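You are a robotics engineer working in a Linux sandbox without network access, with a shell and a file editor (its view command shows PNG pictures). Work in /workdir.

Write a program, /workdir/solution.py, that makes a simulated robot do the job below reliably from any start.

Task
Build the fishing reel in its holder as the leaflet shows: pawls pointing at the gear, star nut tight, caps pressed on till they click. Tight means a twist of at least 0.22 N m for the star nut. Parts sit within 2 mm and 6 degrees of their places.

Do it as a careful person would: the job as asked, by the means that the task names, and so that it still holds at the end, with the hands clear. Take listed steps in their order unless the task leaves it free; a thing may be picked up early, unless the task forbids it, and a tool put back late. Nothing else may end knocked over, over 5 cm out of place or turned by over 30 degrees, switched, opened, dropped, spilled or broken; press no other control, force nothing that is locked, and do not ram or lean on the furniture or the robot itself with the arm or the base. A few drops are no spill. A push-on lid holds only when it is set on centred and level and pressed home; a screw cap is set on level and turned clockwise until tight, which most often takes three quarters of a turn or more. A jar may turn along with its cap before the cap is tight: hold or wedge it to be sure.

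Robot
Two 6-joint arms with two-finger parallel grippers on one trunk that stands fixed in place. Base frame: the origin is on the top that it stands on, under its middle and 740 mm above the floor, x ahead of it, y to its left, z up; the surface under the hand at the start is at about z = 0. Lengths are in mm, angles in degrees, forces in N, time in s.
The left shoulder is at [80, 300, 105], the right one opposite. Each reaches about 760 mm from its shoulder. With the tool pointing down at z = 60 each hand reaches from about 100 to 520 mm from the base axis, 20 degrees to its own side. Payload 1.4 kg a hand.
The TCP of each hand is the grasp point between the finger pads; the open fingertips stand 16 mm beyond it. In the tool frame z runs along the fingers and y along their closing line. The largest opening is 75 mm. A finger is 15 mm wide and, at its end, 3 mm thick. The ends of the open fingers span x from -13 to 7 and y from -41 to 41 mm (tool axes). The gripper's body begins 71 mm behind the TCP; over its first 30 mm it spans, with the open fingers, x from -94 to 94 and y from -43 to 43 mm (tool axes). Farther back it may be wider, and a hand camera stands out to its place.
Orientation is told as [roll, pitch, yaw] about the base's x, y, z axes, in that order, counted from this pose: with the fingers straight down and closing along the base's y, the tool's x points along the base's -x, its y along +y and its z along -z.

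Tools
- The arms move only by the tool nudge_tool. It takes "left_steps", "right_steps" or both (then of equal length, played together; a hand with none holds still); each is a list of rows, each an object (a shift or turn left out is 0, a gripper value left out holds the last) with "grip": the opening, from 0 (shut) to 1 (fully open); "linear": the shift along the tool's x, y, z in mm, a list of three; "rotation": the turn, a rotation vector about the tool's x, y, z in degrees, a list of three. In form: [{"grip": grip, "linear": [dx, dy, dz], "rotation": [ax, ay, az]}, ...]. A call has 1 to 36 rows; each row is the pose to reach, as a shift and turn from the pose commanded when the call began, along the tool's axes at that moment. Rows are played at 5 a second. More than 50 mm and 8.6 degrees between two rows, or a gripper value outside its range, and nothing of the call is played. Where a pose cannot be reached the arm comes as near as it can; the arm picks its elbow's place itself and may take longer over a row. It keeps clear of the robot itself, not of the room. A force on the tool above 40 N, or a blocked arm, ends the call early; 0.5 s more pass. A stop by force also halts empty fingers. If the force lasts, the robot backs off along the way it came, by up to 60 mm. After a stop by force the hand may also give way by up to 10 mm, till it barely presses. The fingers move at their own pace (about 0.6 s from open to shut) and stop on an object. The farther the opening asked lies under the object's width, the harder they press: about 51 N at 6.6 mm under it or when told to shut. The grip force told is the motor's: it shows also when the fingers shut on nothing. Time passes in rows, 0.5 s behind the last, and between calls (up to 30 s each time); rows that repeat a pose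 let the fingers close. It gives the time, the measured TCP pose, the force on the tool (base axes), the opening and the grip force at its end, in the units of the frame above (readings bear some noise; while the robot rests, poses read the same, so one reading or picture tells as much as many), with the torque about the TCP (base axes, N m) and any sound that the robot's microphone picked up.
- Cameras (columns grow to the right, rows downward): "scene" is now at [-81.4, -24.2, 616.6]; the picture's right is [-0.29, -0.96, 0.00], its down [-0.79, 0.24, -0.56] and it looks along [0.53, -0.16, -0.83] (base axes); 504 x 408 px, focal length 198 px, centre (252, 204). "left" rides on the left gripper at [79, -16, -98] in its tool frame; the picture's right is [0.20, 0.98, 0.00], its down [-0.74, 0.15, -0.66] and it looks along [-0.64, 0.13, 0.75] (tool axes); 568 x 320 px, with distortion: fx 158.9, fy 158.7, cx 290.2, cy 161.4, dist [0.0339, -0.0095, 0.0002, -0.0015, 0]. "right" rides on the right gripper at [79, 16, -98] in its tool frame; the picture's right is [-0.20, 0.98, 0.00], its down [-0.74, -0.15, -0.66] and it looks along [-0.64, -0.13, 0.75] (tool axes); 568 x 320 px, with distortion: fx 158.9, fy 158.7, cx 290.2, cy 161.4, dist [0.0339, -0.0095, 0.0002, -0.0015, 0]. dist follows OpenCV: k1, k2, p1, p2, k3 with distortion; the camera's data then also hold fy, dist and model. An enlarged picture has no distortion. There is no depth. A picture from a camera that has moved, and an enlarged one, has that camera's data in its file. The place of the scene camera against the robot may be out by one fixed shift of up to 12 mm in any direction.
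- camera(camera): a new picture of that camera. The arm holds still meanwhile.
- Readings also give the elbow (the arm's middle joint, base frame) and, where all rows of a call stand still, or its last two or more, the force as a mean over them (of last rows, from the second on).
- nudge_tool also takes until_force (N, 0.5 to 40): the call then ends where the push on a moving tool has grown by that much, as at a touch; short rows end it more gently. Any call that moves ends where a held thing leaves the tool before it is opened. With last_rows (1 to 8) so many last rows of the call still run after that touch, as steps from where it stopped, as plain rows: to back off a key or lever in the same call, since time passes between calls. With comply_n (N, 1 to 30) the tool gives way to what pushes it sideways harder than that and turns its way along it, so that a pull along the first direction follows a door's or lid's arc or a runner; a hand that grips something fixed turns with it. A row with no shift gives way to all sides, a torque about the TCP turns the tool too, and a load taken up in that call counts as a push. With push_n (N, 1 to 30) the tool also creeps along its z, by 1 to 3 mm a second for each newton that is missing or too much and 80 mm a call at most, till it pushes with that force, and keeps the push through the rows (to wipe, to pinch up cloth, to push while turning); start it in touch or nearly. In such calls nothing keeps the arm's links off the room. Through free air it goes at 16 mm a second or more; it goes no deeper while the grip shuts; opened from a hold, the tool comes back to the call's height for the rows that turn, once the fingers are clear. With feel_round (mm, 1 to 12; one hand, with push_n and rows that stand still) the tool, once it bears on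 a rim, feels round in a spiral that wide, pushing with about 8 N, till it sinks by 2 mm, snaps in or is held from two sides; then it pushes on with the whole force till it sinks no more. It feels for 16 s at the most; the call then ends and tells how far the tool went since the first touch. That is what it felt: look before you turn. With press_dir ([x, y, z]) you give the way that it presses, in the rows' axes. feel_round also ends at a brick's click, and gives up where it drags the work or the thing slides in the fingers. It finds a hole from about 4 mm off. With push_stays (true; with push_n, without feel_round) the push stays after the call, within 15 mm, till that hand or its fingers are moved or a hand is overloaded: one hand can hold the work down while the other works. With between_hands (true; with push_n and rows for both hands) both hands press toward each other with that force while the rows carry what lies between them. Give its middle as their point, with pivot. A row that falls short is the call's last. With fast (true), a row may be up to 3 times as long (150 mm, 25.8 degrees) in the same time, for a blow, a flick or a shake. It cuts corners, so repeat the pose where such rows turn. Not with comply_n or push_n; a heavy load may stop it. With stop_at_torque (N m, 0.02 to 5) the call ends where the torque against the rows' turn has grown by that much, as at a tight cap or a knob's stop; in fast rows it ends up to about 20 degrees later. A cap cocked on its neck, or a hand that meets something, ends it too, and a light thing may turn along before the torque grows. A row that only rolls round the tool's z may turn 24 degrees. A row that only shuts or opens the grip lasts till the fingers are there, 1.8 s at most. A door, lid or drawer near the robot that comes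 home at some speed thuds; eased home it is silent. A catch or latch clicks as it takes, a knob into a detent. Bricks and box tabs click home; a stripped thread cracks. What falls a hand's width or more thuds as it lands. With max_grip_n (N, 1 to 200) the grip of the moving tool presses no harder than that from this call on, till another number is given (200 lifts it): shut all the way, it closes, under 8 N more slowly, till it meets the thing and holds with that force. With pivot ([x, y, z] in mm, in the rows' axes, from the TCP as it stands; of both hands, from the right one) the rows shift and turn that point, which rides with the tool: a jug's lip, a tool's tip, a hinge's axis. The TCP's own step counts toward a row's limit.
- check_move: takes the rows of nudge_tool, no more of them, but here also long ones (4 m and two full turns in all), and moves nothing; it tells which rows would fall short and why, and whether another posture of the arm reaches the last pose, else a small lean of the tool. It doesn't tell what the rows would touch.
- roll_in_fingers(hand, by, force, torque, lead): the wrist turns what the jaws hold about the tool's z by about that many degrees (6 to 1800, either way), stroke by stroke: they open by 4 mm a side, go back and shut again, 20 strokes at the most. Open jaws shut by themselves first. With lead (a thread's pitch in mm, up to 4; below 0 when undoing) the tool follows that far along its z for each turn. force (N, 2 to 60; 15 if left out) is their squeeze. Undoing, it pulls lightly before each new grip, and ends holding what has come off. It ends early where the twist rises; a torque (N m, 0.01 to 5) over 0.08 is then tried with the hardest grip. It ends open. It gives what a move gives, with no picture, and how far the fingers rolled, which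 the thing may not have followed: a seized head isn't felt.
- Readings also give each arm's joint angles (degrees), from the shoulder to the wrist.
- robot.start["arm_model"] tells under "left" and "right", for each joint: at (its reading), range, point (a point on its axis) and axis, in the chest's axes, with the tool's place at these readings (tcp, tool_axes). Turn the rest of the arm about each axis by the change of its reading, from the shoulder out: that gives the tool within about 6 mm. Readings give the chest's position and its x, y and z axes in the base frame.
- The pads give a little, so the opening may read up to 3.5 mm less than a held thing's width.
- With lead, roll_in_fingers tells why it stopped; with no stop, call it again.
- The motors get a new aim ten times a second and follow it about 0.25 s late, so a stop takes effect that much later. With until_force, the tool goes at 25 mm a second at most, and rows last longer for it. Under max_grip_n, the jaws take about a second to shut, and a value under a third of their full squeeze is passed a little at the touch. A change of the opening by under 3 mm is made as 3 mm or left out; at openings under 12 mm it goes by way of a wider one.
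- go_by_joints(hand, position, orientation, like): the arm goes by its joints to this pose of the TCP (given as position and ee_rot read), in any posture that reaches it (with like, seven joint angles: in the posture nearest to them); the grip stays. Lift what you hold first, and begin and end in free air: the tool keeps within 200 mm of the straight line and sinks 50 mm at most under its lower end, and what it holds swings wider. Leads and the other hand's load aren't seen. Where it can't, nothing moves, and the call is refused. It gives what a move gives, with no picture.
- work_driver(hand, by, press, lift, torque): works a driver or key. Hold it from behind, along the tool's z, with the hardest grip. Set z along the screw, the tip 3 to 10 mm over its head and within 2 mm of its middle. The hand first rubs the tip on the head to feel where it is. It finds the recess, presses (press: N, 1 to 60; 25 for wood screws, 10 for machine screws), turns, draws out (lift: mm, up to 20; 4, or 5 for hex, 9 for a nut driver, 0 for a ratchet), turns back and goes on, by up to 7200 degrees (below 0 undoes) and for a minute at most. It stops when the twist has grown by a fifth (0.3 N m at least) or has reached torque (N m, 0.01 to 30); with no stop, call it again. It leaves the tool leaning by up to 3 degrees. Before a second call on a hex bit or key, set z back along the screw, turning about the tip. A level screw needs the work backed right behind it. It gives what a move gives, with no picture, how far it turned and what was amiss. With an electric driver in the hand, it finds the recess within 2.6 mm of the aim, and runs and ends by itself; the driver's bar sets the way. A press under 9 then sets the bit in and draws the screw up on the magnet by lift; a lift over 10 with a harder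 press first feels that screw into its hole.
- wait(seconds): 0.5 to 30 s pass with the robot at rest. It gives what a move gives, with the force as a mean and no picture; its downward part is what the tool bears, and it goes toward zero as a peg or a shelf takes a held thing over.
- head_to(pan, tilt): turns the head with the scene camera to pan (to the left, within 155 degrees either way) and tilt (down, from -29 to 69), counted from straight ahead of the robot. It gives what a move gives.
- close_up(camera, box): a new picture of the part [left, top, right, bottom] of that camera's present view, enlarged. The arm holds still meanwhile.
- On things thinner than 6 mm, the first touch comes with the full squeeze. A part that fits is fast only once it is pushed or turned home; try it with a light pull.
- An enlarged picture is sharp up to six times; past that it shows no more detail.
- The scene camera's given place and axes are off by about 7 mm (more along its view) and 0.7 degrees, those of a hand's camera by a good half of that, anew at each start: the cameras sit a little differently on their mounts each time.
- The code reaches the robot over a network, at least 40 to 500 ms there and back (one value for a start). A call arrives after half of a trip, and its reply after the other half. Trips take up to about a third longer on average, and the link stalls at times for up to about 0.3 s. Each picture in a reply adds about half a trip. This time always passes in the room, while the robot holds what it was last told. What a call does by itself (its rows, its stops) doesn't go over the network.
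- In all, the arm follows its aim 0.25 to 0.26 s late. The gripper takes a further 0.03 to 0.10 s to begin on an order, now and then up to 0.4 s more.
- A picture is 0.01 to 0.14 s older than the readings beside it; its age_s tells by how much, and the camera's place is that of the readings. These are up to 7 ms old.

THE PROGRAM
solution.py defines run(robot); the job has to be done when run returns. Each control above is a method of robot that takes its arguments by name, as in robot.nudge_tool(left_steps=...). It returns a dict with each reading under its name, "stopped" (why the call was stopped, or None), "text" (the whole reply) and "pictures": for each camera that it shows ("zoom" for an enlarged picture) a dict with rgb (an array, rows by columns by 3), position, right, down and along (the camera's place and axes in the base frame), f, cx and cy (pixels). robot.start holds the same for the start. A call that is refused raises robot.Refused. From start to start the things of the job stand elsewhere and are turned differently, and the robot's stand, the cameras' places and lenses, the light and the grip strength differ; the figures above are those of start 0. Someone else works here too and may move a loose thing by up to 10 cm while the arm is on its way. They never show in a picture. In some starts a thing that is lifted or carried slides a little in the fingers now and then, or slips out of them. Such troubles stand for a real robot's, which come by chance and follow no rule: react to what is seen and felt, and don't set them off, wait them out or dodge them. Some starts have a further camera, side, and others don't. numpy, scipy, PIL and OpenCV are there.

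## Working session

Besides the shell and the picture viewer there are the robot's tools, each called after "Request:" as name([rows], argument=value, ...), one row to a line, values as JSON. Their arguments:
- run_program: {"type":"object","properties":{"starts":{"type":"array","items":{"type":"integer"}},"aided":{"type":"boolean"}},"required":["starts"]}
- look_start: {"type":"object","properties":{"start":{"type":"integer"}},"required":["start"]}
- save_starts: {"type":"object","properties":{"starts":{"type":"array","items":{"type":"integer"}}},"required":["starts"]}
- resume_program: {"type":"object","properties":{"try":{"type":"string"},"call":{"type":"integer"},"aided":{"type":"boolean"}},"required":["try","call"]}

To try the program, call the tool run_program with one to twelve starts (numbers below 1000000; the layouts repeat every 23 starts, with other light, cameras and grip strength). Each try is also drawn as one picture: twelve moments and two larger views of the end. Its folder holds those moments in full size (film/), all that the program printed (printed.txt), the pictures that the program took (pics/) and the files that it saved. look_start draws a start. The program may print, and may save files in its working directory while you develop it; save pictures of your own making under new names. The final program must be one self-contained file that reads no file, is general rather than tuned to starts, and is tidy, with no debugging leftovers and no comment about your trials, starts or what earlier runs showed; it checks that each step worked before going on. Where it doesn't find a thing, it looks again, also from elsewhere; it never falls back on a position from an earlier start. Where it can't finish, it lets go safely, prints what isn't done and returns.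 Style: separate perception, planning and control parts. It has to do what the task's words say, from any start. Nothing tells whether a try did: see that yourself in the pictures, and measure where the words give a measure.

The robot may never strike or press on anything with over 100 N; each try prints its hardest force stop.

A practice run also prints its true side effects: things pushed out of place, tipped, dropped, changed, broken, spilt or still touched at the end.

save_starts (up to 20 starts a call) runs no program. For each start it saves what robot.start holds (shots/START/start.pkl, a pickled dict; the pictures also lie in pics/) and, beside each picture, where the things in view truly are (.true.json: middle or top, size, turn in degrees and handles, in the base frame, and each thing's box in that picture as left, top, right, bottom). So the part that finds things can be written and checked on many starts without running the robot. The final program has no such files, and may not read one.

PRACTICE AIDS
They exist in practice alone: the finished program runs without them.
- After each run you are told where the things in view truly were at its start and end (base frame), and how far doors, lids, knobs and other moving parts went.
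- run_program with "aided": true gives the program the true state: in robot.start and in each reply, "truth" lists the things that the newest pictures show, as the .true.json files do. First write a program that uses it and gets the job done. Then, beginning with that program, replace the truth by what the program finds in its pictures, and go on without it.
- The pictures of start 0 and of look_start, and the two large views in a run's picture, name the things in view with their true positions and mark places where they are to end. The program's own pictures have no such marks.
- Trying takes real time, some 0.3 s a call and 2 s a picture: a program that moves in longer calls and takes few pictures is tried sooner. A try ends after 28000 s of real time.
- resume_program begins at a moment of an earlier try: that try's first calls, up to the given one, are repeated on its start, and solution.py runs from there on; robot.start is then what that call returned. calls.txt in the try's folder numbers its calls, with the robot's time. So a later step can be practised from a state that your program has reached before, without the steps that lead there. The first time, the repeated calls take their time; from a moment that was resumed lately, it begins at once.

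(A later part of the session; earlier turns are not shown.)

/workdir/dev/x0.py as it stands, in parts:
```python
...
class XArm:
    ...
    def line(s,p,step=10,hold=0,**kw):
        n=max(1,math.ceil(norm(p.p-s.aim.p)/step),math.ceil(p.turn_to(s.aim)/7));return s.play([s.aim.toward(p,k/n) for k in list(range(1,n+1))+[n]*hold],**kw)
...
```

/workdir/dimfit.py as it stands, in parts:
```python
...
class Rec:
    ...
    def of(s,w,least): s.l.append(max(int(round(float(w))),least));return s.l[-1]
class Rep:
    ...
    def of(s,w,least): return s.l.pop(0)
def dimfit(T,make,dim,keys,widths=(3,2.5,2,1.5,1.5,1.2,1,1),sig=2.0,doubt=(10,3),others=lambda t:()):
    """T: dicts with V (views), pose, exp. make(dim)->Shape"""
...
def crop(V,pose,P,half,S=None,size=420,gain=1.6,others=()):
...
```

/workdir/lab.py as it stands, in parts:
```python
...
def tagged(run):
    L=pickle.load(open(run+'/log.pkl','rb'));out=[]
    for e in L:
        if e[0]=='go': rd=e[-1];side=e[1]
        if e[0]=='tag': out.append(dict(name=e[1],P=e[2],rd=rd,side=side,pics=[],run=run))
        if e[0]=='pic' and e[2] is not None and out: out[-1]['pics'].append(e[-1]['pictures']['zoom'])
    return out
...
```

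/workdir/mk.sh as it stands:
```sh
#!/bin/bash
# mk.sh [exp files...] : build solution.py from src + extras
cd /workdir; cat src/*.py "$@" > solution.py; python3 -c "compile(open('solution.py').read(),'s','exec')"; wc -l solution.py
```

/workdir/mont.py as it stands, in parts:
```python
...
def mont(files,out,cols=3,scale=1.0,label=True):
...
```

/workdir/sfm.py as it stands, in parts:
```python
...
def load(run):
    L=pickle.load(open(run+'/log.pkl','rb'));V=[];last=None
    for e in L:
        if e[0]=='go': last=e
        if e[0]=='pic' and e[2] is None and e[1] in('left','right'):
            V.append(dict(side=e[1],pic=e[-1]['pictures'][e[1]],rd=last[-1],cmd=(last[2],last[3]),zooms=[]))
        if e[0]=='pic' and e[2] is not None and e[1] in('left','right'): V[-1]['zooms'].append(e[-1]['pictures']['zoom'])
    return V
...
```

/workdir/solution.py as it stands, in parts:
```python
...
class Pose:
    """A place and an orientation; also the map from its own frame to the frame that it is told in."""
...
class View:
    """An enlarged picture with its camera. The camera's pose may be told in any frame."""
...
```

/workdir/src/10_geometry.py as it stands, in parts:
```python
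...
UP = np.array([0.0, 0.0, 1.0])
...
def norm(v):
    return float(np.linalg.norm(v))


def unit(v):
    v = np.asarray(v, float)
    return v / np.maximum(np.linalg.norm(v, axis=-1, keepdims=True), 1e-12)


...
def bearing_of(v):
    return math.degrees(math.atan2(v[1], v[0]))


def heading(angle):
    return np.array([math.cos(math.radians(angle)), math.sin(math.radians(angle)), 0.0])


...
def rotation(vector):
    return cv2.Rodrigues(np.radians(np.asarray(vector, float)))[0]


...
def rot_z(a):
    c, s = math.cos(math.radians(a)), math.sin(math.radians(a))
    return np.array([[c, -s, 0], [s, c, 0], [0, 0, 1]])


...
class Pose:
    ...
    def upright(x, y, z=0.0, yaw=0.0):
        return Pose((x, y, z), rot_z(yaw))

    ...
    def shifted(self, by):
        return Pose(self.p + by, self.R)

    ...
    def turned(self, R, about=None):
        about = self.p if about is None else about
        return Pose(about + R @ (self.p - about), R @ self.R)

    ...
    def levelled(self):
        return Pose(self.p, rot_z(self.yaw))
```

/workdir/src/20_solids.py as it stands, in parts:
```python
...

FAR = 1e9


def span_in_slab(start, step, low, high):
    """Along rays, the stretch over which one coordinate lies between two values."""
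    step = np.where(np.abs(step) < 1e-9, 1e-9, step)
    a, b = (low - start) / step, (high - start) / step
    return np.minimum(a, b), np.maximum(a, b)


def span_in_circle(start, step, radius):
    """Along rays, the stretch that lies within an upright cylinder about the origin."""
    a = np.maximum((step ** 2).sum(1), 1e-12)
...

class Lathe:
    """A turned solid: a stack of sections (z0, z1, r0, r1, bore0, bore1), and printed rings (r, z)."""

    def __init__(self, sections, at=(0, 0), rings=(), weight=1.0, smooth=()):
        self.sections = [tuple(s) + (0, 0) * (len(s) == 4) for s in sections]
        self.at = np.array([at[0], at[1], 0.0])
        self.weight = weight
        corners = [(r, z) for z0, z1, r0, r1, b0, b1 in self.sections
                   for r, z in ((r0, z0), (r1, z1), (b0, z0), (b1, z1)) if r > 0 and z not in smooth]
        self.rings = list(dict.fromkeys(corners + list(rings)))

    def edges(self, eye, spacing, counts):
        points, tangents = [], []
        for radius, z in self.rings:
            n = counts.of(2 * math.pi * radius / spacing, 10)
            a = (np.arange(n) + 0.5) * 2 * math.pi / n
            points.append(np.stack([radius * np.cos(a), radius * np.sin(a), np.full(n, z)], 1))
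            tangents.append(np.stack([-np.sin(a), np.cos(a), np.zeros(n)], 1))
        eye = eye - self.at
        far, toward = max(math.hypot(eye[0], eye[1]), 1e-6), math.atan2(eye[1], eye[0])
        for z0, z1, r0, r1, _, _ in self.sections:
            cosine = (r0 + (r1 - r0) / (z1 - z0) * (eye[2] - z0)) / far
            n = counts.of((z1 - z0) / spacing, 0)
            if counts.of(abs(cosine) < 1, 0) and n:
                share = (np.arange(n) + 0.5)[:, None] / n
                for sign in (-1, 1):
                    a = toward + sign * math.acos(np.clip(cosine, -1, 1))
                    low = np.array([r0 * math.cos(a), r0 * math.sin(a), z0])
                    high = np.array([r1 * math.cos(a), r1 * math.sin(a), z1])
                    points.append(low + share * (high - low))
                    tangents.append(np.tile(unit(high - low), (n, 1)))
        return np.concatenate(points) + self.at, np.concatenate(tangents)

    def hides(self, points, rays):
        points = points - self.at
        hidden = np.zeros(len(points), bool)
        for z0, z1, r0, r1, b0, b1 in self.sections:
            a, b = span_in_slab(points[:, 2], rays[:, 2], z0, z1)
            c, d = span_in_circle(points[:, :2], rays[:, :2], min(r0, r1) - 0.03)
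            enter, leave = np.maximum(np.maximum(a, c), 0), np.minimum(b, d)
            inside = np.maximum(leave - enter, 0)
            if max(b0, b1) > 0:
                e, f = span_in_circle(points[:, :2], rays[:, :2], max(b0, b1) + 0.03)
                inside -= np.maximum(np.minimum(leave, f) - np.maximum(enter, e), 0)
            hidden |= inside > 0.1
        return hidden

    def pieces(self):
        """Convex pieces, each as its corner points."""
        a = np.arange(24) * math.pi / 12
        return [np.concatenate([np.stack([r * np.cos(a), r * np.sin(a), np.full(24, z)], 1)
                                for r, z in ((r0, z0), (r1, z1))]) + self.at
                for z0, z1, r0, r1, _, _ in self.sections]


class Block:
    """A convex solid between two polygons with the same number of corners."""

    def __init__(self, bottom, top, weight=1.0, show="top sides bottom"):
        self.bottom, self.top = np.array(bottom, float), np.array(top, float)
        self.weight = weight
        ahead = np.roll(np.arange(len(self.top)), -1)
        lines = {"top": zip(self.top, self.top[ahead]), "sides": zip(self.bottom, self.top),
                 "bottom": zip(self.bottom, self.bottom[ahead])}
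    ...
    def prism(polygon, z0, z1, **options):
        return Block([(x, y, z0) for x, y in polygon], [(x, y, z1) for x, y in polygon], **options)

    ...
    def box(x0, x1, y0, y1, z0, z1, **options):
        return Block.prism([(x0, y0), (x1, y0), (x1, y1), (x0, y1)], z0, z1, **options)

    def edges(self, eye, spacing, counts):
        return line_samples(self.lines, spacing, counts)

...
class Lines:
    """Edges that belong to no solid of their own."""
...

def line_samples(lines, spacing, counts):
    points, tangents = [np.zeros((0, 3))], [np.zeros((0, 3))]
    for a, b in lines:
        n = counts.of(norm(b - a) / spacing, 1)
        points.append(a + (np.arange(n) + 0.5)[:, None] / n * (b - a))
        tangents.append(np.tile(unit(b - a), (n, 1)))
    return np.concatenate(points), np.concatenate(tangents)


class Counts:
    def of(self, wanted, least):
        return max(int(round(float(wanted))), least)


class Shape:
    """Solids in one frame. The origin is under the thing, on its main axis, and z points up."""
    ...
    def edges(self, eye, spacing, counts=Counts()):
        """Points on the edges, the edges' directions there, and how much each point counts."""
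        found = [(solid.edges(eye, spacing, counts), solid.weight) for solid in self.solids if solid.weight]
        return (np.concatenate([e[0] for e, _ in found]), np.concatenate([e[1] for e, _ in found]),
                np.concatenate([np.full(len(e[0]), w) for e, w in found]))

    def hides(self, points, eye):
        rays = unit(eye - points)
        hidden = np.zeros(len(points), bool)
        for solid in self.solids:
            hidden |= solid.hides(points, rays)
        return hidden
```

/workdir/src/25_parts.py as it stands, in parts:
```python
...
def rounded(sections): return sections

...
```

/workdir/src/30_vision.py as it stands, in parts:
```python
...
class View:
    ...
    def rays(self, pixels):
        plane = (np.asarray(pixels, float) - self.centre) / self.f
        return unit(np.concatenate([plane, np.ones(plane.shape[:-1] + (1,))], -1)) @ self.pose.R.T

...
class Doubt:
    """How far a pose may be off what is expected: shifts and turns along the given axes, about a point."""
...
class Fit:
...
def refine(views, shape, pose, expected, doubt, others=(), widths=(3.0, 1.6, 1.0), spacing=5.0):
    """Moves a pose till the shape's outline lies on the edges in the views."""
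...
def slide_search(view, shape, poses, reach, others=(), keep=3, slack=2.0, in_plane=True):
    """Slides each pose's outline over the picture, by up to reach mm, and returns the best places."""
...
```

```bash
cd /workdir && head -12 runs/011_start0/printed.txt
```

```text
step dq [-0.25 -0.54 -0.39  0.16 -0.46 -0.14] [0.1  0.08 0.1  0.16 0.1  0.19] dp [ 2.02 -2.44  4.51] [0.43 0.73 0.64]
two dq [-0.2  -0.68 -0.51  0.39 -0.43 -0.22] [0.09 0.1  0.11 0.12 0.08 0.12] dp [ 1.58 -2.19  5.78] [0.41 0.75 0.37]
slow dq [-0.18 -0.66 -0.36  0.36 -0.52 -0.23] [0.13 0.1  0.15 0.18 0.05 0.13] dp [ 1.03 -2.52  5.07] [0.15 0.78 0.61]
dither dq [-0.02 -0.04  0.18  0.03 -0.06  0.02] [0.06 0.23 0.31 0.18 0.09 0.06] dp [-0.91 -0.48 -0.47] [0.99 0.56 0.45]
dither2 dq [ 0.09  0.12  0.06 -0.02 -0.04  0.08] [0.07 0.18 0.27 0.09 0.06 0.1 ] dp [-0.36  0.37 -0.87] [1.11 0.34 1.69]
ease dq [-0.13 -0.62 -0.35  0.3  -0.51 -0.08] [0.12 0.22 0.18 0.15 0.12 0.18] dp [ 1.13 -2.06  4.76] [0.53 0.74 0.9 ]
step dq [-0.37 -0.71 -0.55  0.4  -0.35 -0.42] [0.05 0.09 0.21 0.13 0.04 0.1 ] dp [ 2.05 -2.85  6.28] [0.48 0.36 0.6 ]
two dq [-0.22 -0.73 -0.26  0.27 -0.38 -0.3 ] [0.11 0.17 0.28 0.19 0.13 0.11] dp [ 1.05 -2.29  5.18] [0.58 0.25 1.23]
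slow dq [-0.12 -0.61 -0.33  0.18 -0.42 -0.18] [0.06 0.1  0.13 0.15 0.07 0.13] dp [ 1.52 -1.68  4.77] [0.33 0.46 0.38]
dither dq [ 0.02 -0.06  0.23 -0.13 -0.08  0.09] [0.11 0.13 0.27 0.17 0.04 0.13] dp [-0.52 -0.22 -0.63] [0.91 0.84 0.88]
dither2 dq [ 0.04  0.16 -0.02 -0.   -0.08  0.06] [0.1  0.15 0.24 0.2  0.06 0.13] dp [-0.01  0.01 -0.73] [0.8  0.36 0.87]
ease dq [-0.11 -0.55 -0.42  0.29 -0.42 -0.25] [0.1  0.09 0.18 0.11 0.11 0.06] dp [ 1.51 -1.62  4.84] [0.45 0.31 0.46]
```

```bash
cd /workdir
cat > t11.py <<'E'
from dimfit import *
T=tagged('runs/007_start19');ims=[]
for n in ('pawl','gear','bearing','washer','pplate','sleeve','star','scap','handle','hcap'):
    for t in [t for t in T if t['name']==n][:2]:
        V=View(t['pics'][0]);ims.append(crop(V,Pose(t['P']),(0,0,0),{'washer':48,'star':34,'gear':30,'pplate':30}.get(n,25),size=340,gain=1.3))
mont(ims,'v/a.png',5)
E
python3 t11.py
```

```text
(no output)
```

View /workdir/v/a.png

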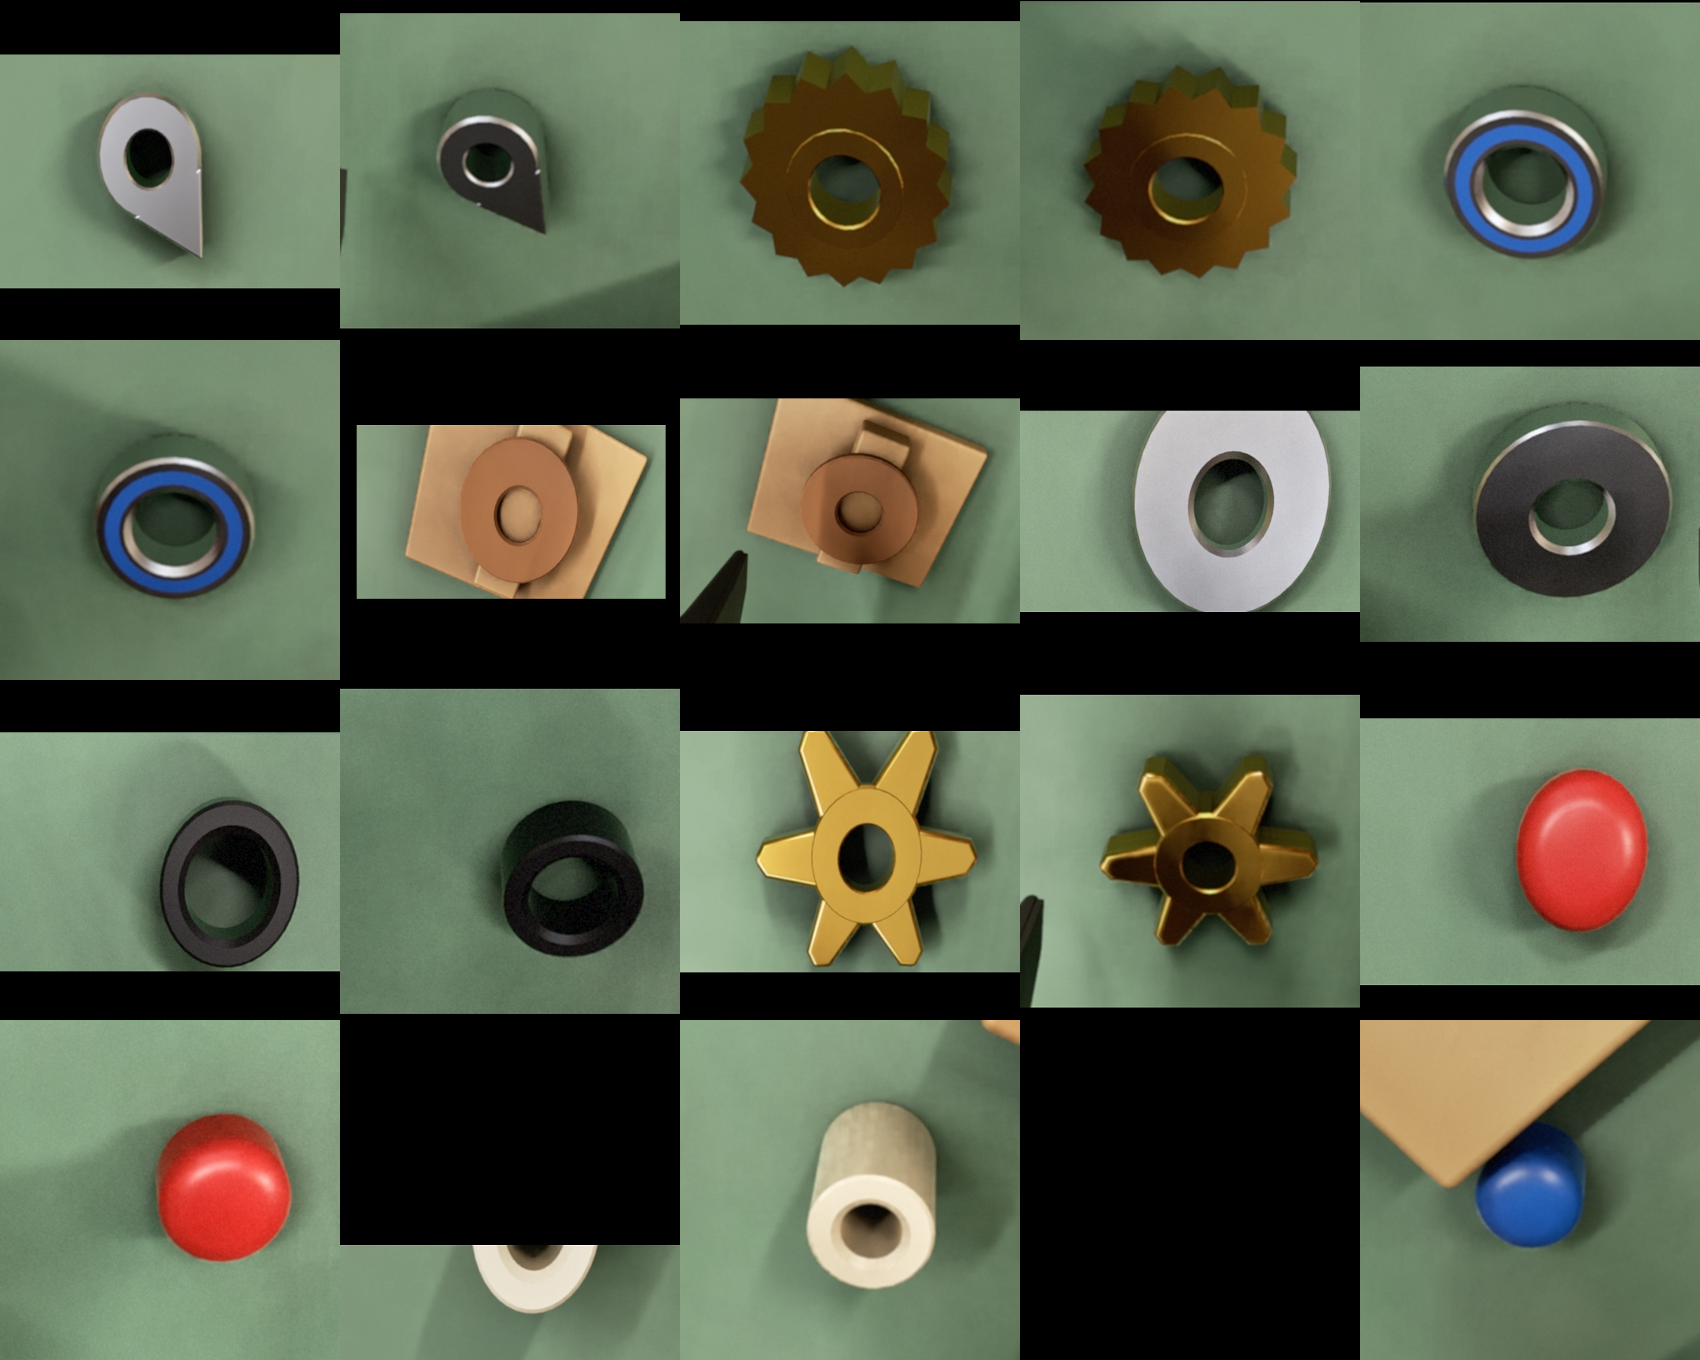

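```bash
cd /workdir && python3 - <<'E'
s=open('src/20_solids.py').read()
a=s.index('class Lathe:');b=s.index('class Block:')
new='''class Lathe:
    """A turned solid. Its wall and its bore are lists of (radius, z) from below.

    The rings (radius, z, weight) are the circles on it that show as edges; the top's rim may be rounded.
    """

    def __init__(self, wall, bore=(), rings=(), at=(0, 0), rounded=0.0, weight=1.0):
        self.wall, self.bore = ([(*a, *b) for a, b in zip(line, line[1:]) if b[1] > a[1]] for line in (wall, bore))
        self.rings, self.rounded, self.weight = rings, rounded, weight
        self.at = np.array([at[0], at[1], 0.0])
        if rounded:
            r0, z0, r1, z1 = self.wall.pop()
            self.wall += [(r0, z0, r1, z1 - rounded), (r1, z1 - rounded, r1 - 0.6 * rounded, z1)]

    def edges(self, eye, spacing, counts):
        eye, found = eye - self.at, []
        for radius, z, weight in self.rings:
            out = round_directions(counts.of(2 * math.pi * radius / spacing, 10))
            found.append((radius * out + z * UP, out @ QUARTER_TURN, weight))
        far, toward = max(math.hypot(eye[0], eye[1]), 1e-6), bearing_of(eye)
        for r0, z0, r1, z1 in self.wall[:-1] if self.rounded else self.wall:
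            cosine = (r0 + (r1 - r0) / (z1 - z0) * (eye[2] - z0)) / far
            n = counts.of((z1 - z0) / spacing, 0)
            if counts.of(abs(cosine) < 1, 0) and n:
                for sign in (-1, 1):
                    out = heading(toward + sign * math.degrees(math.acos(np.clip(cosine, -1, 1))))
                    low, high = r0 * out + z0 * UP, r1 * out + z1 * UP
                    found.append((low + shares(n) * (high - low), np.tile(unit(high - low), (n, 1)), 1.0))
        if self.rounded:
            radius, z = self.wall[-1][:2]
            out = round_directions(counts.of(math.pi * radius / spacing, 6), 180, toward + 90)
            core = (radius - self.rounded) * out + z * UP
            across, up = ((eye - core) * out).sum(1), eye[2] - z
            slope = np.arctan2(up, across) - np.arccos(self.rounded / np.hypot(up, across))
            normals = np.cos(slope)[:, None] * out + np.sin(slope)[:, None] * UP
            points = core + self.rounded * normals
            found.append((points, unit(np.cross(normals, eye - points)), 1.0))
        return [(points + self.at, tangents, weight * self.weight) for points, tangents, weight in found]

    def hides(self, points, rays):
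        points, inside = points - self.at, 0.0
        for sections, sign in ((self.wall, 1), (self.bore, -1)):
            for r0, z0, r1, z1 in sections:
                a, b = span_in_slab(points[:, 2], rays[:, 2], z0, z1)
                c, d = span_in_circle(points[:, :2], rays[:, :2], min(r0, r1) - 0.03 if sign > 0 else max(r0, r1) + 0.03)
                inside += sign * np.maximum(np.minimum(b, d) - np.maximum(np.maximum(a, c), 0), 0)
        return inside > 0.1 + np.zeros(len(points))

    def pieces(self):
        """Convex pieces, each as its corner points."""
        out = round_directions(24)
        return [np.concatenate([r0 * out + z0 * UP, r1 * out + z1 * UP]) + self.at for r0, z0, r1, z1 in self.wall]


'''
s=s[:a]+new+s[b:]
s=s.replace('''FAR = 1e9
''','''FAR = 1e9
QUARTER_TURN = rot_z(90).T


def shares(n):
    return (np.arange(n) + 0.5)[:, None] / n


def round_directions(n, over=360.0, start=0.0):
    angles = np.radians(start + over * shares(n))
    return np.hstack([np.cos(angles), np.sin(angles), 0 * angles])
''')
s=s.replace("return line_samples(self.lines, spacing, counts)","return line_samples(self.lines, spacing, counts, self.weight)")
a=s.index('def line_samples');b=s.index('class Counts')
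s=s[:a]+'''def line_samples(lines, spacing, counts, weight):
    found = []
    for a, b in lines:
        n = counts.of(norm(b - a) / spacing, 1)
        found.append((a + shares(n) * (b - a), np.tile(unit(b - a), (n, 1)), weight * min(norm(b - a) / spacing, 1)))
    return found


'''+s[b:]
a=s.index('        found = [(solid.edges');b=s.index('    def hides(self, points, eye):')
s=s[:a]+'''        found = [edge for solid in self.solids if solid.weight for edge in solid.edges(eye, spacing, counts)]
        return (np.concatenate([e[0] for e in found]), np.concatenate([e[1] for e in found]),
                np.concatenate([np.full(len(e[0]), e[2]) for e in found]))

'''+s[b:]
open('src/20_solids.py','w').write(s)
E
mv src/25_parts.py dev/old_parts.py
cat > pm.py <<'E'
from dimfit import *
def NS(d): return type('D',(),d)
DIMS={
'holder':dict(hx=78,hy0=-83.07,hy1=92.34,hz=16,ba=35,br0=60,br1=70.3,bw=7.7,bz1=22,bz2=28,brc=63.5,sx0=8.7,sx1=19.4,sy0=63.9,sy1=74.3,sxc=11.6),
'plate':dict(pri=56.6,pz=14,pf=5,cr=9,cz=5.3,sr=6,sz=72,tr=5,tr2=4,ppx=35,ppr=3,ppz=16,ppr2=2,gpx=18,gpy=-68,gpr=3.4,gpz=18,gpr2=2.5,lx=26,ly=-77,lz=5,fx=35,fy0=82,fy1=86,fz=15,stx=7.5,stz=12),
'spool':dict(z1=20.5,z2=23.7,hr=18,hz=35,b=12.4,bc=13.7,bz=28,br=6.35,px=41.2,pr=4,pr2=2.7,dr=38.2,dd=4.85,z0=3),
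'guard':dict(gx=24,gy=5.5,gz0=34,gr=7,grz=17,gr2=4,lx=18),
'pawl':dict(r=7.5,tip=14.7,b=3.4,c=3.9,ch=.5,h=9),
'gear':dict(r=18.5,root=16.5,h=8.3,b=6.3,c=6.8,boss=10),
'bearing':dict(r=12,rt=11.5,b=6.6,c=7.7,b0=8.5,b1=10.7,h=8),
'washer':dict(r=17,b=6.6,h=3),
'pplate':dict(r=17,rt=16.5,b=6.45,c=7.35,h=8),
'sleeve':dict(r=10,rt=9.6,b=6.45,c=7.4,h=12),
'star':dict(hub=10.5,b=5.2,w0=4.2,w1=2.2,r1=20.3,h=10.3,z0=0.,r=22),
'scap':dict(r=9.5,f=3,h=13),'hcap':dict(r=8,f=3,h=13),
'handle':dict(r=9,rt=8.6,b=4.3,c=5.65,h=25),
'rest':dict(x=30,y=25,h=5,rx=7,ry=25),
}
def pin(r,r2,z0,z1,at,w=2): return Lathe([(r,z0),(r,z1-(r-r2)),(r2,z1)],rings=[(r2,z1,1.5),(r,z1-(r-r2),.5)],at=at,weight=w)
def ring(d,extra=(),low=1.):
    return Lathe([(d.r,0),(d.r,d.h-(d.r-d.rt)),(d.rt,d.h)],[(d.b,0),(d.b,d.h-(d.c-d.b)),(d.c,d.h)],[(d.r,0,low),(d.r,d.h-(d.r-d.rt),1),(d.rt,d.h,1),(d.c,d.h,1),(d.b,d.h-(d.c-d.b),1),*extra])
def make(n,d):
    d=NS(d)
    if n=='holder':
        B=[]
        for a in (d.ba,180-d.ba,180+d.ba,-d.ba):
            q=lambda r0,z:[rot_z(a)@[r,w,z] for r,w in((r0,-d.bw),(d.br1,-d.bw),(d.br1,d.bw),(r0,d.bw))]
            B+=[Block(q(d.br0,d.hz),q(d.br0,d.bz1),show='sides bottom'),Block(q(d.br0,d.bz1),q(d.brc,d.bz2),show='top sides')]
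        for s in(-1,1):
            q=lambda x0,z:[(s*x,y,z) for x,y in((x0,d.sy0),(d.sx1,d.sy0),(d.sx1,d.sy1),(x0,d.sy1))]
            B+=[Block(q(d.sx0,d.hz),q(d.sx0,d.bz1),show='sides bottom'),Block(q(d.sx0,d.bz1),q(d.sxc,d.bz2),show='top sides')]
        return Shape([Block.box(-d.hx,d.hx,d.hy0,d.hy1,0,d.hz)]+B)
    if n=='plate':
        return Shape([Lathe([(60,0),(60,d.pz)],[(d.pri,d.pf),(d.pri,d.pz)],[(60,0,1),(60,d.pz,1),(d.pri,d.pz,.6),(d.pri,d.pf,.3)]),
            Lathe([(d.sr,d.pf),(d.sr,d.sz),(d.tr,d.sz),(d.tr,97),(d.tr2,98)],rings=[(d.cr,d.cz,1),(d.tr,d.sz,.7),(d.tr2,98,1.5),(d.tr,97,.5)],weight=1.5)]
            +[pin(d.ppr,d.ppr2,d.pf,d.ppz,(s*d.ppx,0)) for s in(-1,1)]+[pin(d.gpr,d.gpr2,d.lz,d.gpz,(s*d.gpx,d.gpy)) for s in(-1,1)]
            +[Block.box(-d.lx,d.lx,d.ly,-54,0,d.lz),Block.box(-d.stx,d.stx,58,d.fy0,0,d.stz),Block.box(-d.fx,d.fx,d.fy0,d.fy1,0,d.fz)])
    if n=='spool':
        return Shape([Lathe([(54,0),(54,d.z0),(46,d.z0),(46,d.z1),(54,d.z1),(54,d.z2),(d.hr,d.z2),(d.hr,d.hz)],[(d.br,0),(d.br,d.bz),(d.b,d.bz),(d.b,d.hz-1.3),(d.bc,d.hz)],
            [(54,0,1),(54,d.z2,1),(d.hr,d.z2,.5),(d.hr,d.hz,1.5),(d.bc,d.hz,1.5),(d.b,d.bz,.7),(d.br,d.bz,1)])]
            +[pin(d.pr,d.pr2,d.z2,57,(s*d.px,0),1.5) for s in(-1,1)]+[Lathe([],at=d.dr*heading(a),rings=[(d.dd,d.z2,.7)]) for a in(45,90,135,-45,-90,-135)])
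    if n=='guard':
        return Shape([Block.box(-d.gx,d.gx,-d.gy,d.gy,d.gz0,41)]+[Lathe([(d.gr,0),(d.gr,d.grz),(d.gr2,d.grz),(d.gr2,d.gz0)],rings=[(d.gr,0,.5),(d.gr,d.grz,1),(d.gr2,d.grz,.5)],at=(s*d.lx,0)) for s in(-1,1)])
    if n=='pawl':
        a=math.degrees(math.acos(d.r/d.tip));P=[(d.tip,0)]+[tuple(d.r*heading(t)[:2]) for t in np.linspace(a,360-a,15)]
        return Shape([Block.prism(P,0,d.h,show='top'),Lines([(x,y,0) for x,y in P],True,.4),Lathe([],rings=[(d.c,d.h,1),(d.b,d.h-d.ch,.7)])])
    if n=='gear':
        P=np.array([(d.root if k%2 else d.r)*heading(10*k) for k in range(36)])
        return Shape([Lines(P+d.h*UP,True),Lines(P,True,.6),Lathe([(d.root,0),(d.root,d.h)],[(d.b,0),(d.b,d.h)],weight=0),Lathe([(d.boss,d.h),(d.boss,9)],[(d.b,d.h),(d.c,9)],[(d.c,9,1.5),(d.b,8.5,1.5),(d.boss,9,.2)])])
    if n=='bearing': return Shape([ring(d,[(d.b0,d.h,1.5),(d.b1,d.h,1.5)],.4)])
    if n=='washer': return Shape([Lathe([(d.r,0),(d.r,d.h)],[(d.b,0),(d.b,d.h)],[(d.r,d.h,1),(d.r,0,.5),(d.b,d.h,1.5),(d.b,0,.7)])])
    if n=='pplate': return Shape([ring(d,low=.4)])
    if n in('sleeve','handle'): return Shape([ring(d)])
    if n in('scap','hcap'): return Shape([Lathe([(d.r,0),(d.r,d.h)],rings=[(d.r,0,1)],rounded=d.f)])
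    if n=='star':
        arm=np.array([(9,-d.w0,0),(d.r1,-d.w1,0),(d.r,0,0),(d.r1,d.w1,0),(9,d.w0,0)])
        return Shape([Lathe([(d.hub,0),(d.hub,11)],[(d.b,0),(d.b,11)],[(d.b,11,2),(d.hub,11,.4),(d.hub,0,.5)])]+[Block.prism((arm@rot_z(60*k).T)[:,:2],d.z0,d.h,show='top bottom') for k in range(6)])
    if n=='rest': return Shape([Block.box(-d.x,d.x,-d.y,d.y,0,d.h),Block.box(-d.rx,d.rx,-d.ry,d.ry,d.h,15)])
PERIOD=dict(holder=360,plate=360,spool=180,guard=180,pawl=360,gear=20,star=60,rest=180)
def search(V,S,P,period,reach=20,z=(-10,0,10),step=10,yaws=None):
    yaws=yaws if yaws is not None else np.arange(0,period,min(step,period/4)) if period else [0]
    c=slide_search(V[0],S,[Pose.upright(P[0],P[1],P[2]+dz,a) for a in yaws for dz in z],reach,slack=4,keep=6,in_plane=False)
    return max((refine(V,S,p,p,Doubt(10,3),widths=(8,5,3,2,1.5)) for p in c),key=lambda f:f.score)
E
cat > t12.py <<'E'
from pm import *
T=tagged('runs/007_start19');ims=[];R={}
FREE=dict(pawl='tip b c h',gear='root h b c boss',bearing='rt b c b0 b1 h',washer='b h',pplate='rt b c h',sleeve='rt b c h',star='hub b w0 w1 r1 h z0',scap='f h',hcap='f h',handle='rt b c h',rest='y h rx ry')
for n in FREE:
    G=[];S=make(n,DIMS[n])
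    for t in [t for t in T if t['name']==(n if n!='rest' else 'washer')]:
        V=[View(t['pics'][0])];P=t['P']*[1,1,0]+[0,0,15*(n=='washer')]
        f=search(V,S,P,PERIOD.get(n,0))
        if f.score>.3 and f.count>40: G.append(dict(V=V,pose=f.pose,exp=f.pose.levelled()))
    print(n,len(G),end=' ')
    R[n]=dimfit(G,lambda d:make(n,d),DIMS[n],FREE[n].split(),widths=(4,3,2,2,1.5,1.5,1.2),sig=1)
    ims+=[crop(g['V'][0],g['pose'],(0,0,5),{'washer':25,'star':28,'gear':24,'pplate':22,'rest':45}.get(n,18),make(n,R[n]),size=340,gain=1.4) for g in G[-2:]]
mont(ims[:20],'v/a.png',5)
E
time python3 t12.py
```

```text
pawl 3 score 0.752 tip=15.15(0.06) b=3.40(1.00) c=3.87(0.01) h=11.40(0.22)
gear 2 score 0.425 root=16.29(0.06) h=8.83(0.04) b=5.86(0.03) c=6.28(0.02) boss=9.96(0.05)
bearing 2 score 0.860 rt=12.00(0.02) b=6.60(0.02) c=7.81(0.02) b0=8.48(0.01) b1=10.82(0.01) h=10.44(0.11)
washer 3 score 0.707 b=6.62(0.01) h=0.01(0.05)
pplate 3 score 0.789 rt=17.00(0.01) b=6.52(0.01) c=7.58(0.01) h=10.49(0.12)
sleeve 3 score 0.732 rt=9.54(0.01) b=6.39(0.01) c=7.37(0.01) h=11.40(0.09)
star 3 score 0.656 hub=10.71(0.03) b=5.47(0.02) w0=4.37(0.02) w1=2.31(0.02) r1=20.44(0.08) h=11.05(0.05) z0=1.84(0.09)
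scap 3 score 0.865 f=3.74(0.63) h=12.17(0.46)Traceback (most recent call last):
  File "/workdir/t12.py", line 8, in <module>
    f=search(V,S,P,PERIOD.get(n,0))
  File "/workdir/pm.py", line 63, in search
    return max((refine(V,S,p,p,Doubt(10,3),widths=(8,5,3,2,1.5)) for p in c),key=lambda f:f.score)
ValueError: max() iterable argument is empty

real	0m9.859s
user	0m9.806s
sys	0m0.358s
```

```bash
cd /workdir && python3 - <<'E'
s=open('pm.py').read()
s=s.replace("for p in c),key=lambda f:f.score)","for p in c),key=lambda f:f.score,default=Fit(Pose(),0,0))")
open('pm.py','w').write(s)
s=open('t12.py').read()
import re
s=re.sub(r"FREE=.*","FREE=dict(pawl='tip c',gear='root b c boss',bearing='b c b0 b1',washer='b',pplate='b c',sleeve='b c',star='hub b w0 w1 r1 z0',scap='f',hcap='f',handle='b c',rest='y h rx ry')",s)
s=s.replace("G[-2:]","G[-2:]").replace("ims[:20],'v/a.png',5","ims,'v/a.png',6").replace("340","284")
open('t12.py','w').write(s)
E
time python3 t12.py
```

```text
pawl 3 score 0.736 tip=15.07(0.06) c=3.87(0.01)
gear 2 score 0.450 root=16.55(0.06) b=5.97(0.02) c=6.28(0.02) boss=9.95(0.04)
bearing 2 score 0.815 b=6.50(0.02) c=8.09(0.01) b0=8.09(0.01) b1=10.33(0.01)
washer 3 score 0.675 b=6.56(0.01)
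pplate 3 score 0.731 b=6.32(0.01) c=7.34(0.01)
sleeve 3 score 0.717 b=6.42(0.01) c=7.40(0.01)
star 3 score 0.672 hub=10.79(0.03) b=5.78(0.02) w0=4.47(0.02) w1=2.45(0.02) r1=20.25(0.08) z0=1.51(0.09)
scap 3 score 0.864 f=4.82(0.22)
hcap 2 score 0.631 f=3.99(0.46)
handle 3 score 0.727 b=4.36(0.02) c=5.64(0.02)
rest 3 score 0.578 y=25.12(0.03) h=5.20(0.08) rx=6.80(0.02) ry=25.20(0.05)
real	0m10.944s
user	0m11.064s
sys	0m0.195s
```

View /workdir/v/a.png

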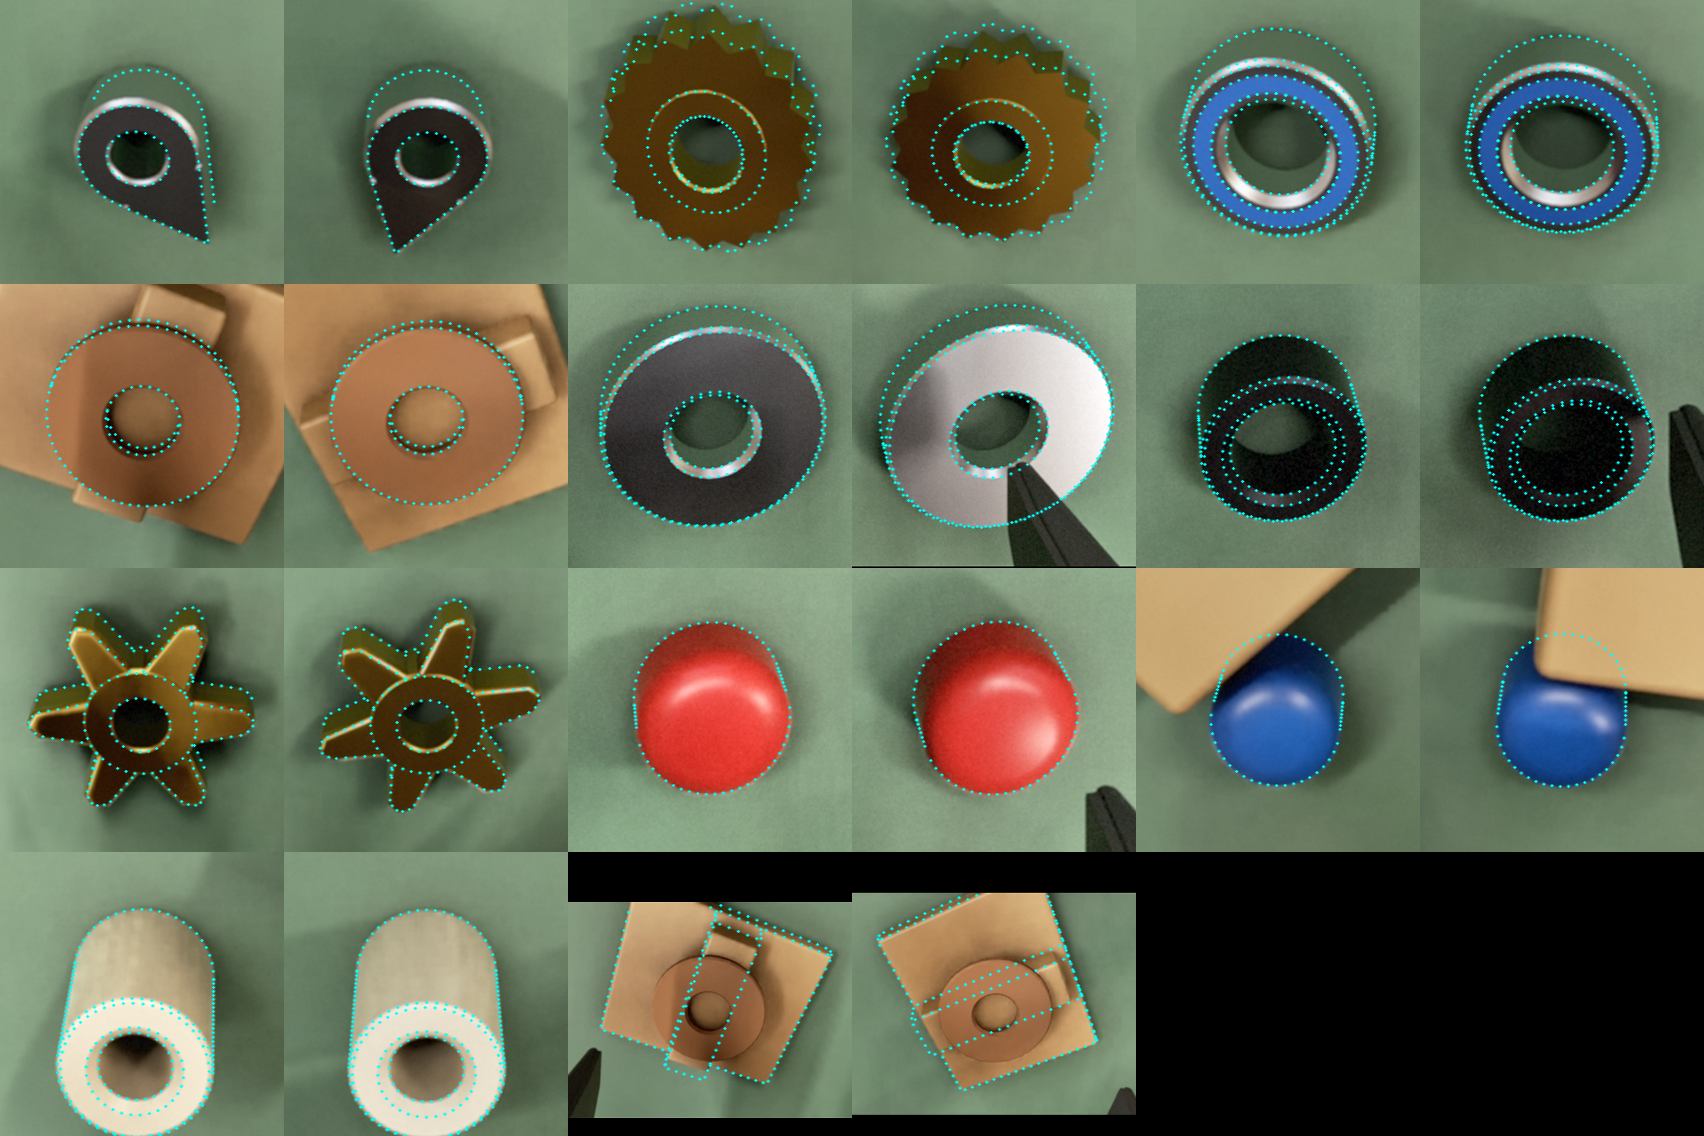

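```bash
cd /workdir && python3 - <<'E'
s=open('pm.py').read()
s=s.replace("heading(10*k) for k in range(36)","heading(11.25*k) for k in range(32)").replace("gear=20","gear=22.5")
open('pm.py','w').write(s)
E
cat > t13.py <<'E'
from pm import *
d0,F=pickle.load(open('v/fits2.pkl','rb'))
for t in F: t['V']=[View(p) for p in t['pics']]
def multi(t,S,base):
    V=t['V'];best=[]
    ray=unit(base.p-V[0].pose.p)
    for tilt in (-2,0,2):
        c=slide_search(V[0],S,[base.turned(rotation(tilt*V[0].pose.R[:,0])).turned(rot_z(a)).shifted(ray*k) for k in range(-16,17,4) for a in (-1.5,0,1.5)],15,slack=1.5,keep=2,in_plane=False)
        best+=[refine(V,S,p,base,Doubt(10,3),widths=(3,2,1.5,1)) for p in c]
    return max(best,key=lambda f:f.score)
ims=[];R={}
for n,keys in(('plate','pri pz pf cr cz sr sz tr tr2 ppx ppr ppz ppr2 gpx gpy gpr gpz gpr2 lx ly lz fx fy0 fy1 fz stx stz'),('guard','gx gy gz0 grz gr2 lx'),('spool','z2 hr hz b bc bz br px pr pr2 dr dd')):
    G=[t for t in F if t['name']==n];d=DIMS[n]
    for run in set(t['run'] for t in G):
        g=[t for t in G if t['run']==run];m=np.median([t['pose'].p for t in g],0);y=np.median([t['pose'].yaw for t in g])
        for t in g: t['base']=Pose(m,rotation([0,1.5,0])@rot_z(y))
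    for it in range(2):
        S=make(n,d)
        for t in G: f=multi(t,S,t['base']);t['pose']=f.pose;t['exp']=t['base'];t['score']=f.score
        print(np.array([t['score'] for t in G]))
        d=dimfit(G,lambda d:make(n,d),d,keys.split(),widths=(3,2,1.5,1.2,1),sig=.7)
    R[n]=d;S=make(n,d);c=lambda i,P,h,k=0,**kw:crop(G[i]['V'][k],G[i]['pose'],P,h,S,**kw)
    if n=='plate': ims+=[c(i,(0,70,8),45,gain=2) for i in (3,8)]+[c(i,(0,-64,8),35,gain=2) for i in (8,10)]+[c(i,(0,0,5),45,gain=2) for i in (3,8)]+[c(i,(0,0,80),25,1,gain=1) for i in (3,8)]
    if n=='guard': ims+=[c(i,(0,0,22),35) for i in (0,2,4,5)]
pickle.dump((R,[{k:v for k,v in t.items() if k!='V'} for t in F]),open('v/fits3.pkl','wb'))
mont(ims,'v/a.png',4)
E
time python3 t13.py; sed -i "s/^for n in FREE:/for n in ['gear']:/; s#v/a.png#v/b.png#" t12.py; python3 t12.py
```

```text
[0.58 0.59 0.56 0.58 0.55 0.6  0.36 0.61 0.6  0.62 0.56 0.6  0.56 0.63 0.35]
score 0.621 pri=56.65(0.01) pz=15.20(0.03) pf=5.46(0.05) cr=9.08(0.01) cz=6.78(0.06) sr=5.98(0.01) sz=72.70(0.03) tr=5.00(0.01) tr2=4.01(0.01) ppx=35.02(0.02) ppr=2.02(0.01) ppz=16.64(0.04) ppr2=2.03(0.01) gpx=18.02(0.02) gpy=-68.18(0.03) gpr=3.43(0.02) gpz=19.69(0.06) gpr2=2.10(0.02) lx=25.66(0.02) ly=-76.86(0.04) lz=4.48(0.07) fx=33.49(0.04) fy0=80.87(0.02) fy1=83.14(0.03) fz=15.56(0.04) stx=6.96(0.02) stz=12.25(0.05)
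[0.66 0.66 0.6  0.65 0.62 0.67 0.41 0.69 0.69 0.7  0.63 0.67 0.61 0.7  0.41]
score 0.631 pri=56.66(0.01) pz=15.22(0.03) pf=5.48(0.05) cr=9.08(0.01) cz=6.82(0.06) sr=5.98(0.01) sz=72.70(0.03) tr=5.00(0.01) tr2=4.01(0.01) ppx=35.02(0.02) ppr=2.02(0.70) ppz=16.66(0.04) ppr2=2.03(0.01) gpx=18.02(0.02) gpy=-68.23(0.03) gpr=3.43(0.02) gpz=19.65(0.06) gpr2=2.09(0.02) lx=25.68(0.02) ly=-76.91(0.04) lz=4.41(0.07) fx=33.69(0.04) fy0=80.89(0.02) fy1=83.13(0.03) fz=14.14(0.04) stx=6.94(0.02) stz=12.18(0.05)
[0.55 0.53 0.55 0.49 0.5  0.53]
score 0.569 gx=22.51(0.07) gy=5.26(0.02) gz0=33.75(0.05) grz=16.14(0.06) gr2=4.42(0.03) lx=17.82(0.05)
[0.61 0.6  0.6  0.54 0.58 0.58]
score 0.591 gx=22.16(0.07) gy=5.18(0.02) gz0=33.75(0.05) grz=16.16(0.06) gr2=4.40(0.03) lx=17.72(0.05)
[0.74 0.51 0.72 0.63 0.74 0.58 0.72 0.53 0.71 0.46]
score 0.707 z2=23.65(0.02) hr=17.62(0.01) hz=36.04(0.02) b=12.51(0.03) bc=13.67(0.01) bz=27.69(0.04) br=6.37(0.01) px=41.24(0.01) pr=3.95(0.01) pr2=2.64(0.01) dr=38.24(0.01) dd=4.84(0.01)
[0.81 0.61 0.81 0.76 0.82 0.71 0.75 0.59 0.72 0.48]
score 0.706 z2=23.65(0.02) hr=17.62(0.01) hz=36.04(0.02) b=12.51(0.03) bc=13.67(0.01) bz=27.69(0.04) br=6.37(0.01) px=41.24(0.01) pr=3.95(0.01) pr2=2.64(0.01) dr=38.24(0.01) dd=4.84(0.01)
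gear 2 score 0.689 root=16.21(0.04) b=6.12(0.02) c=6.48(0.02) boss=10.11(0.04)
real	1m14.728s
user	1m14.646s
sys	0m1.066s
```

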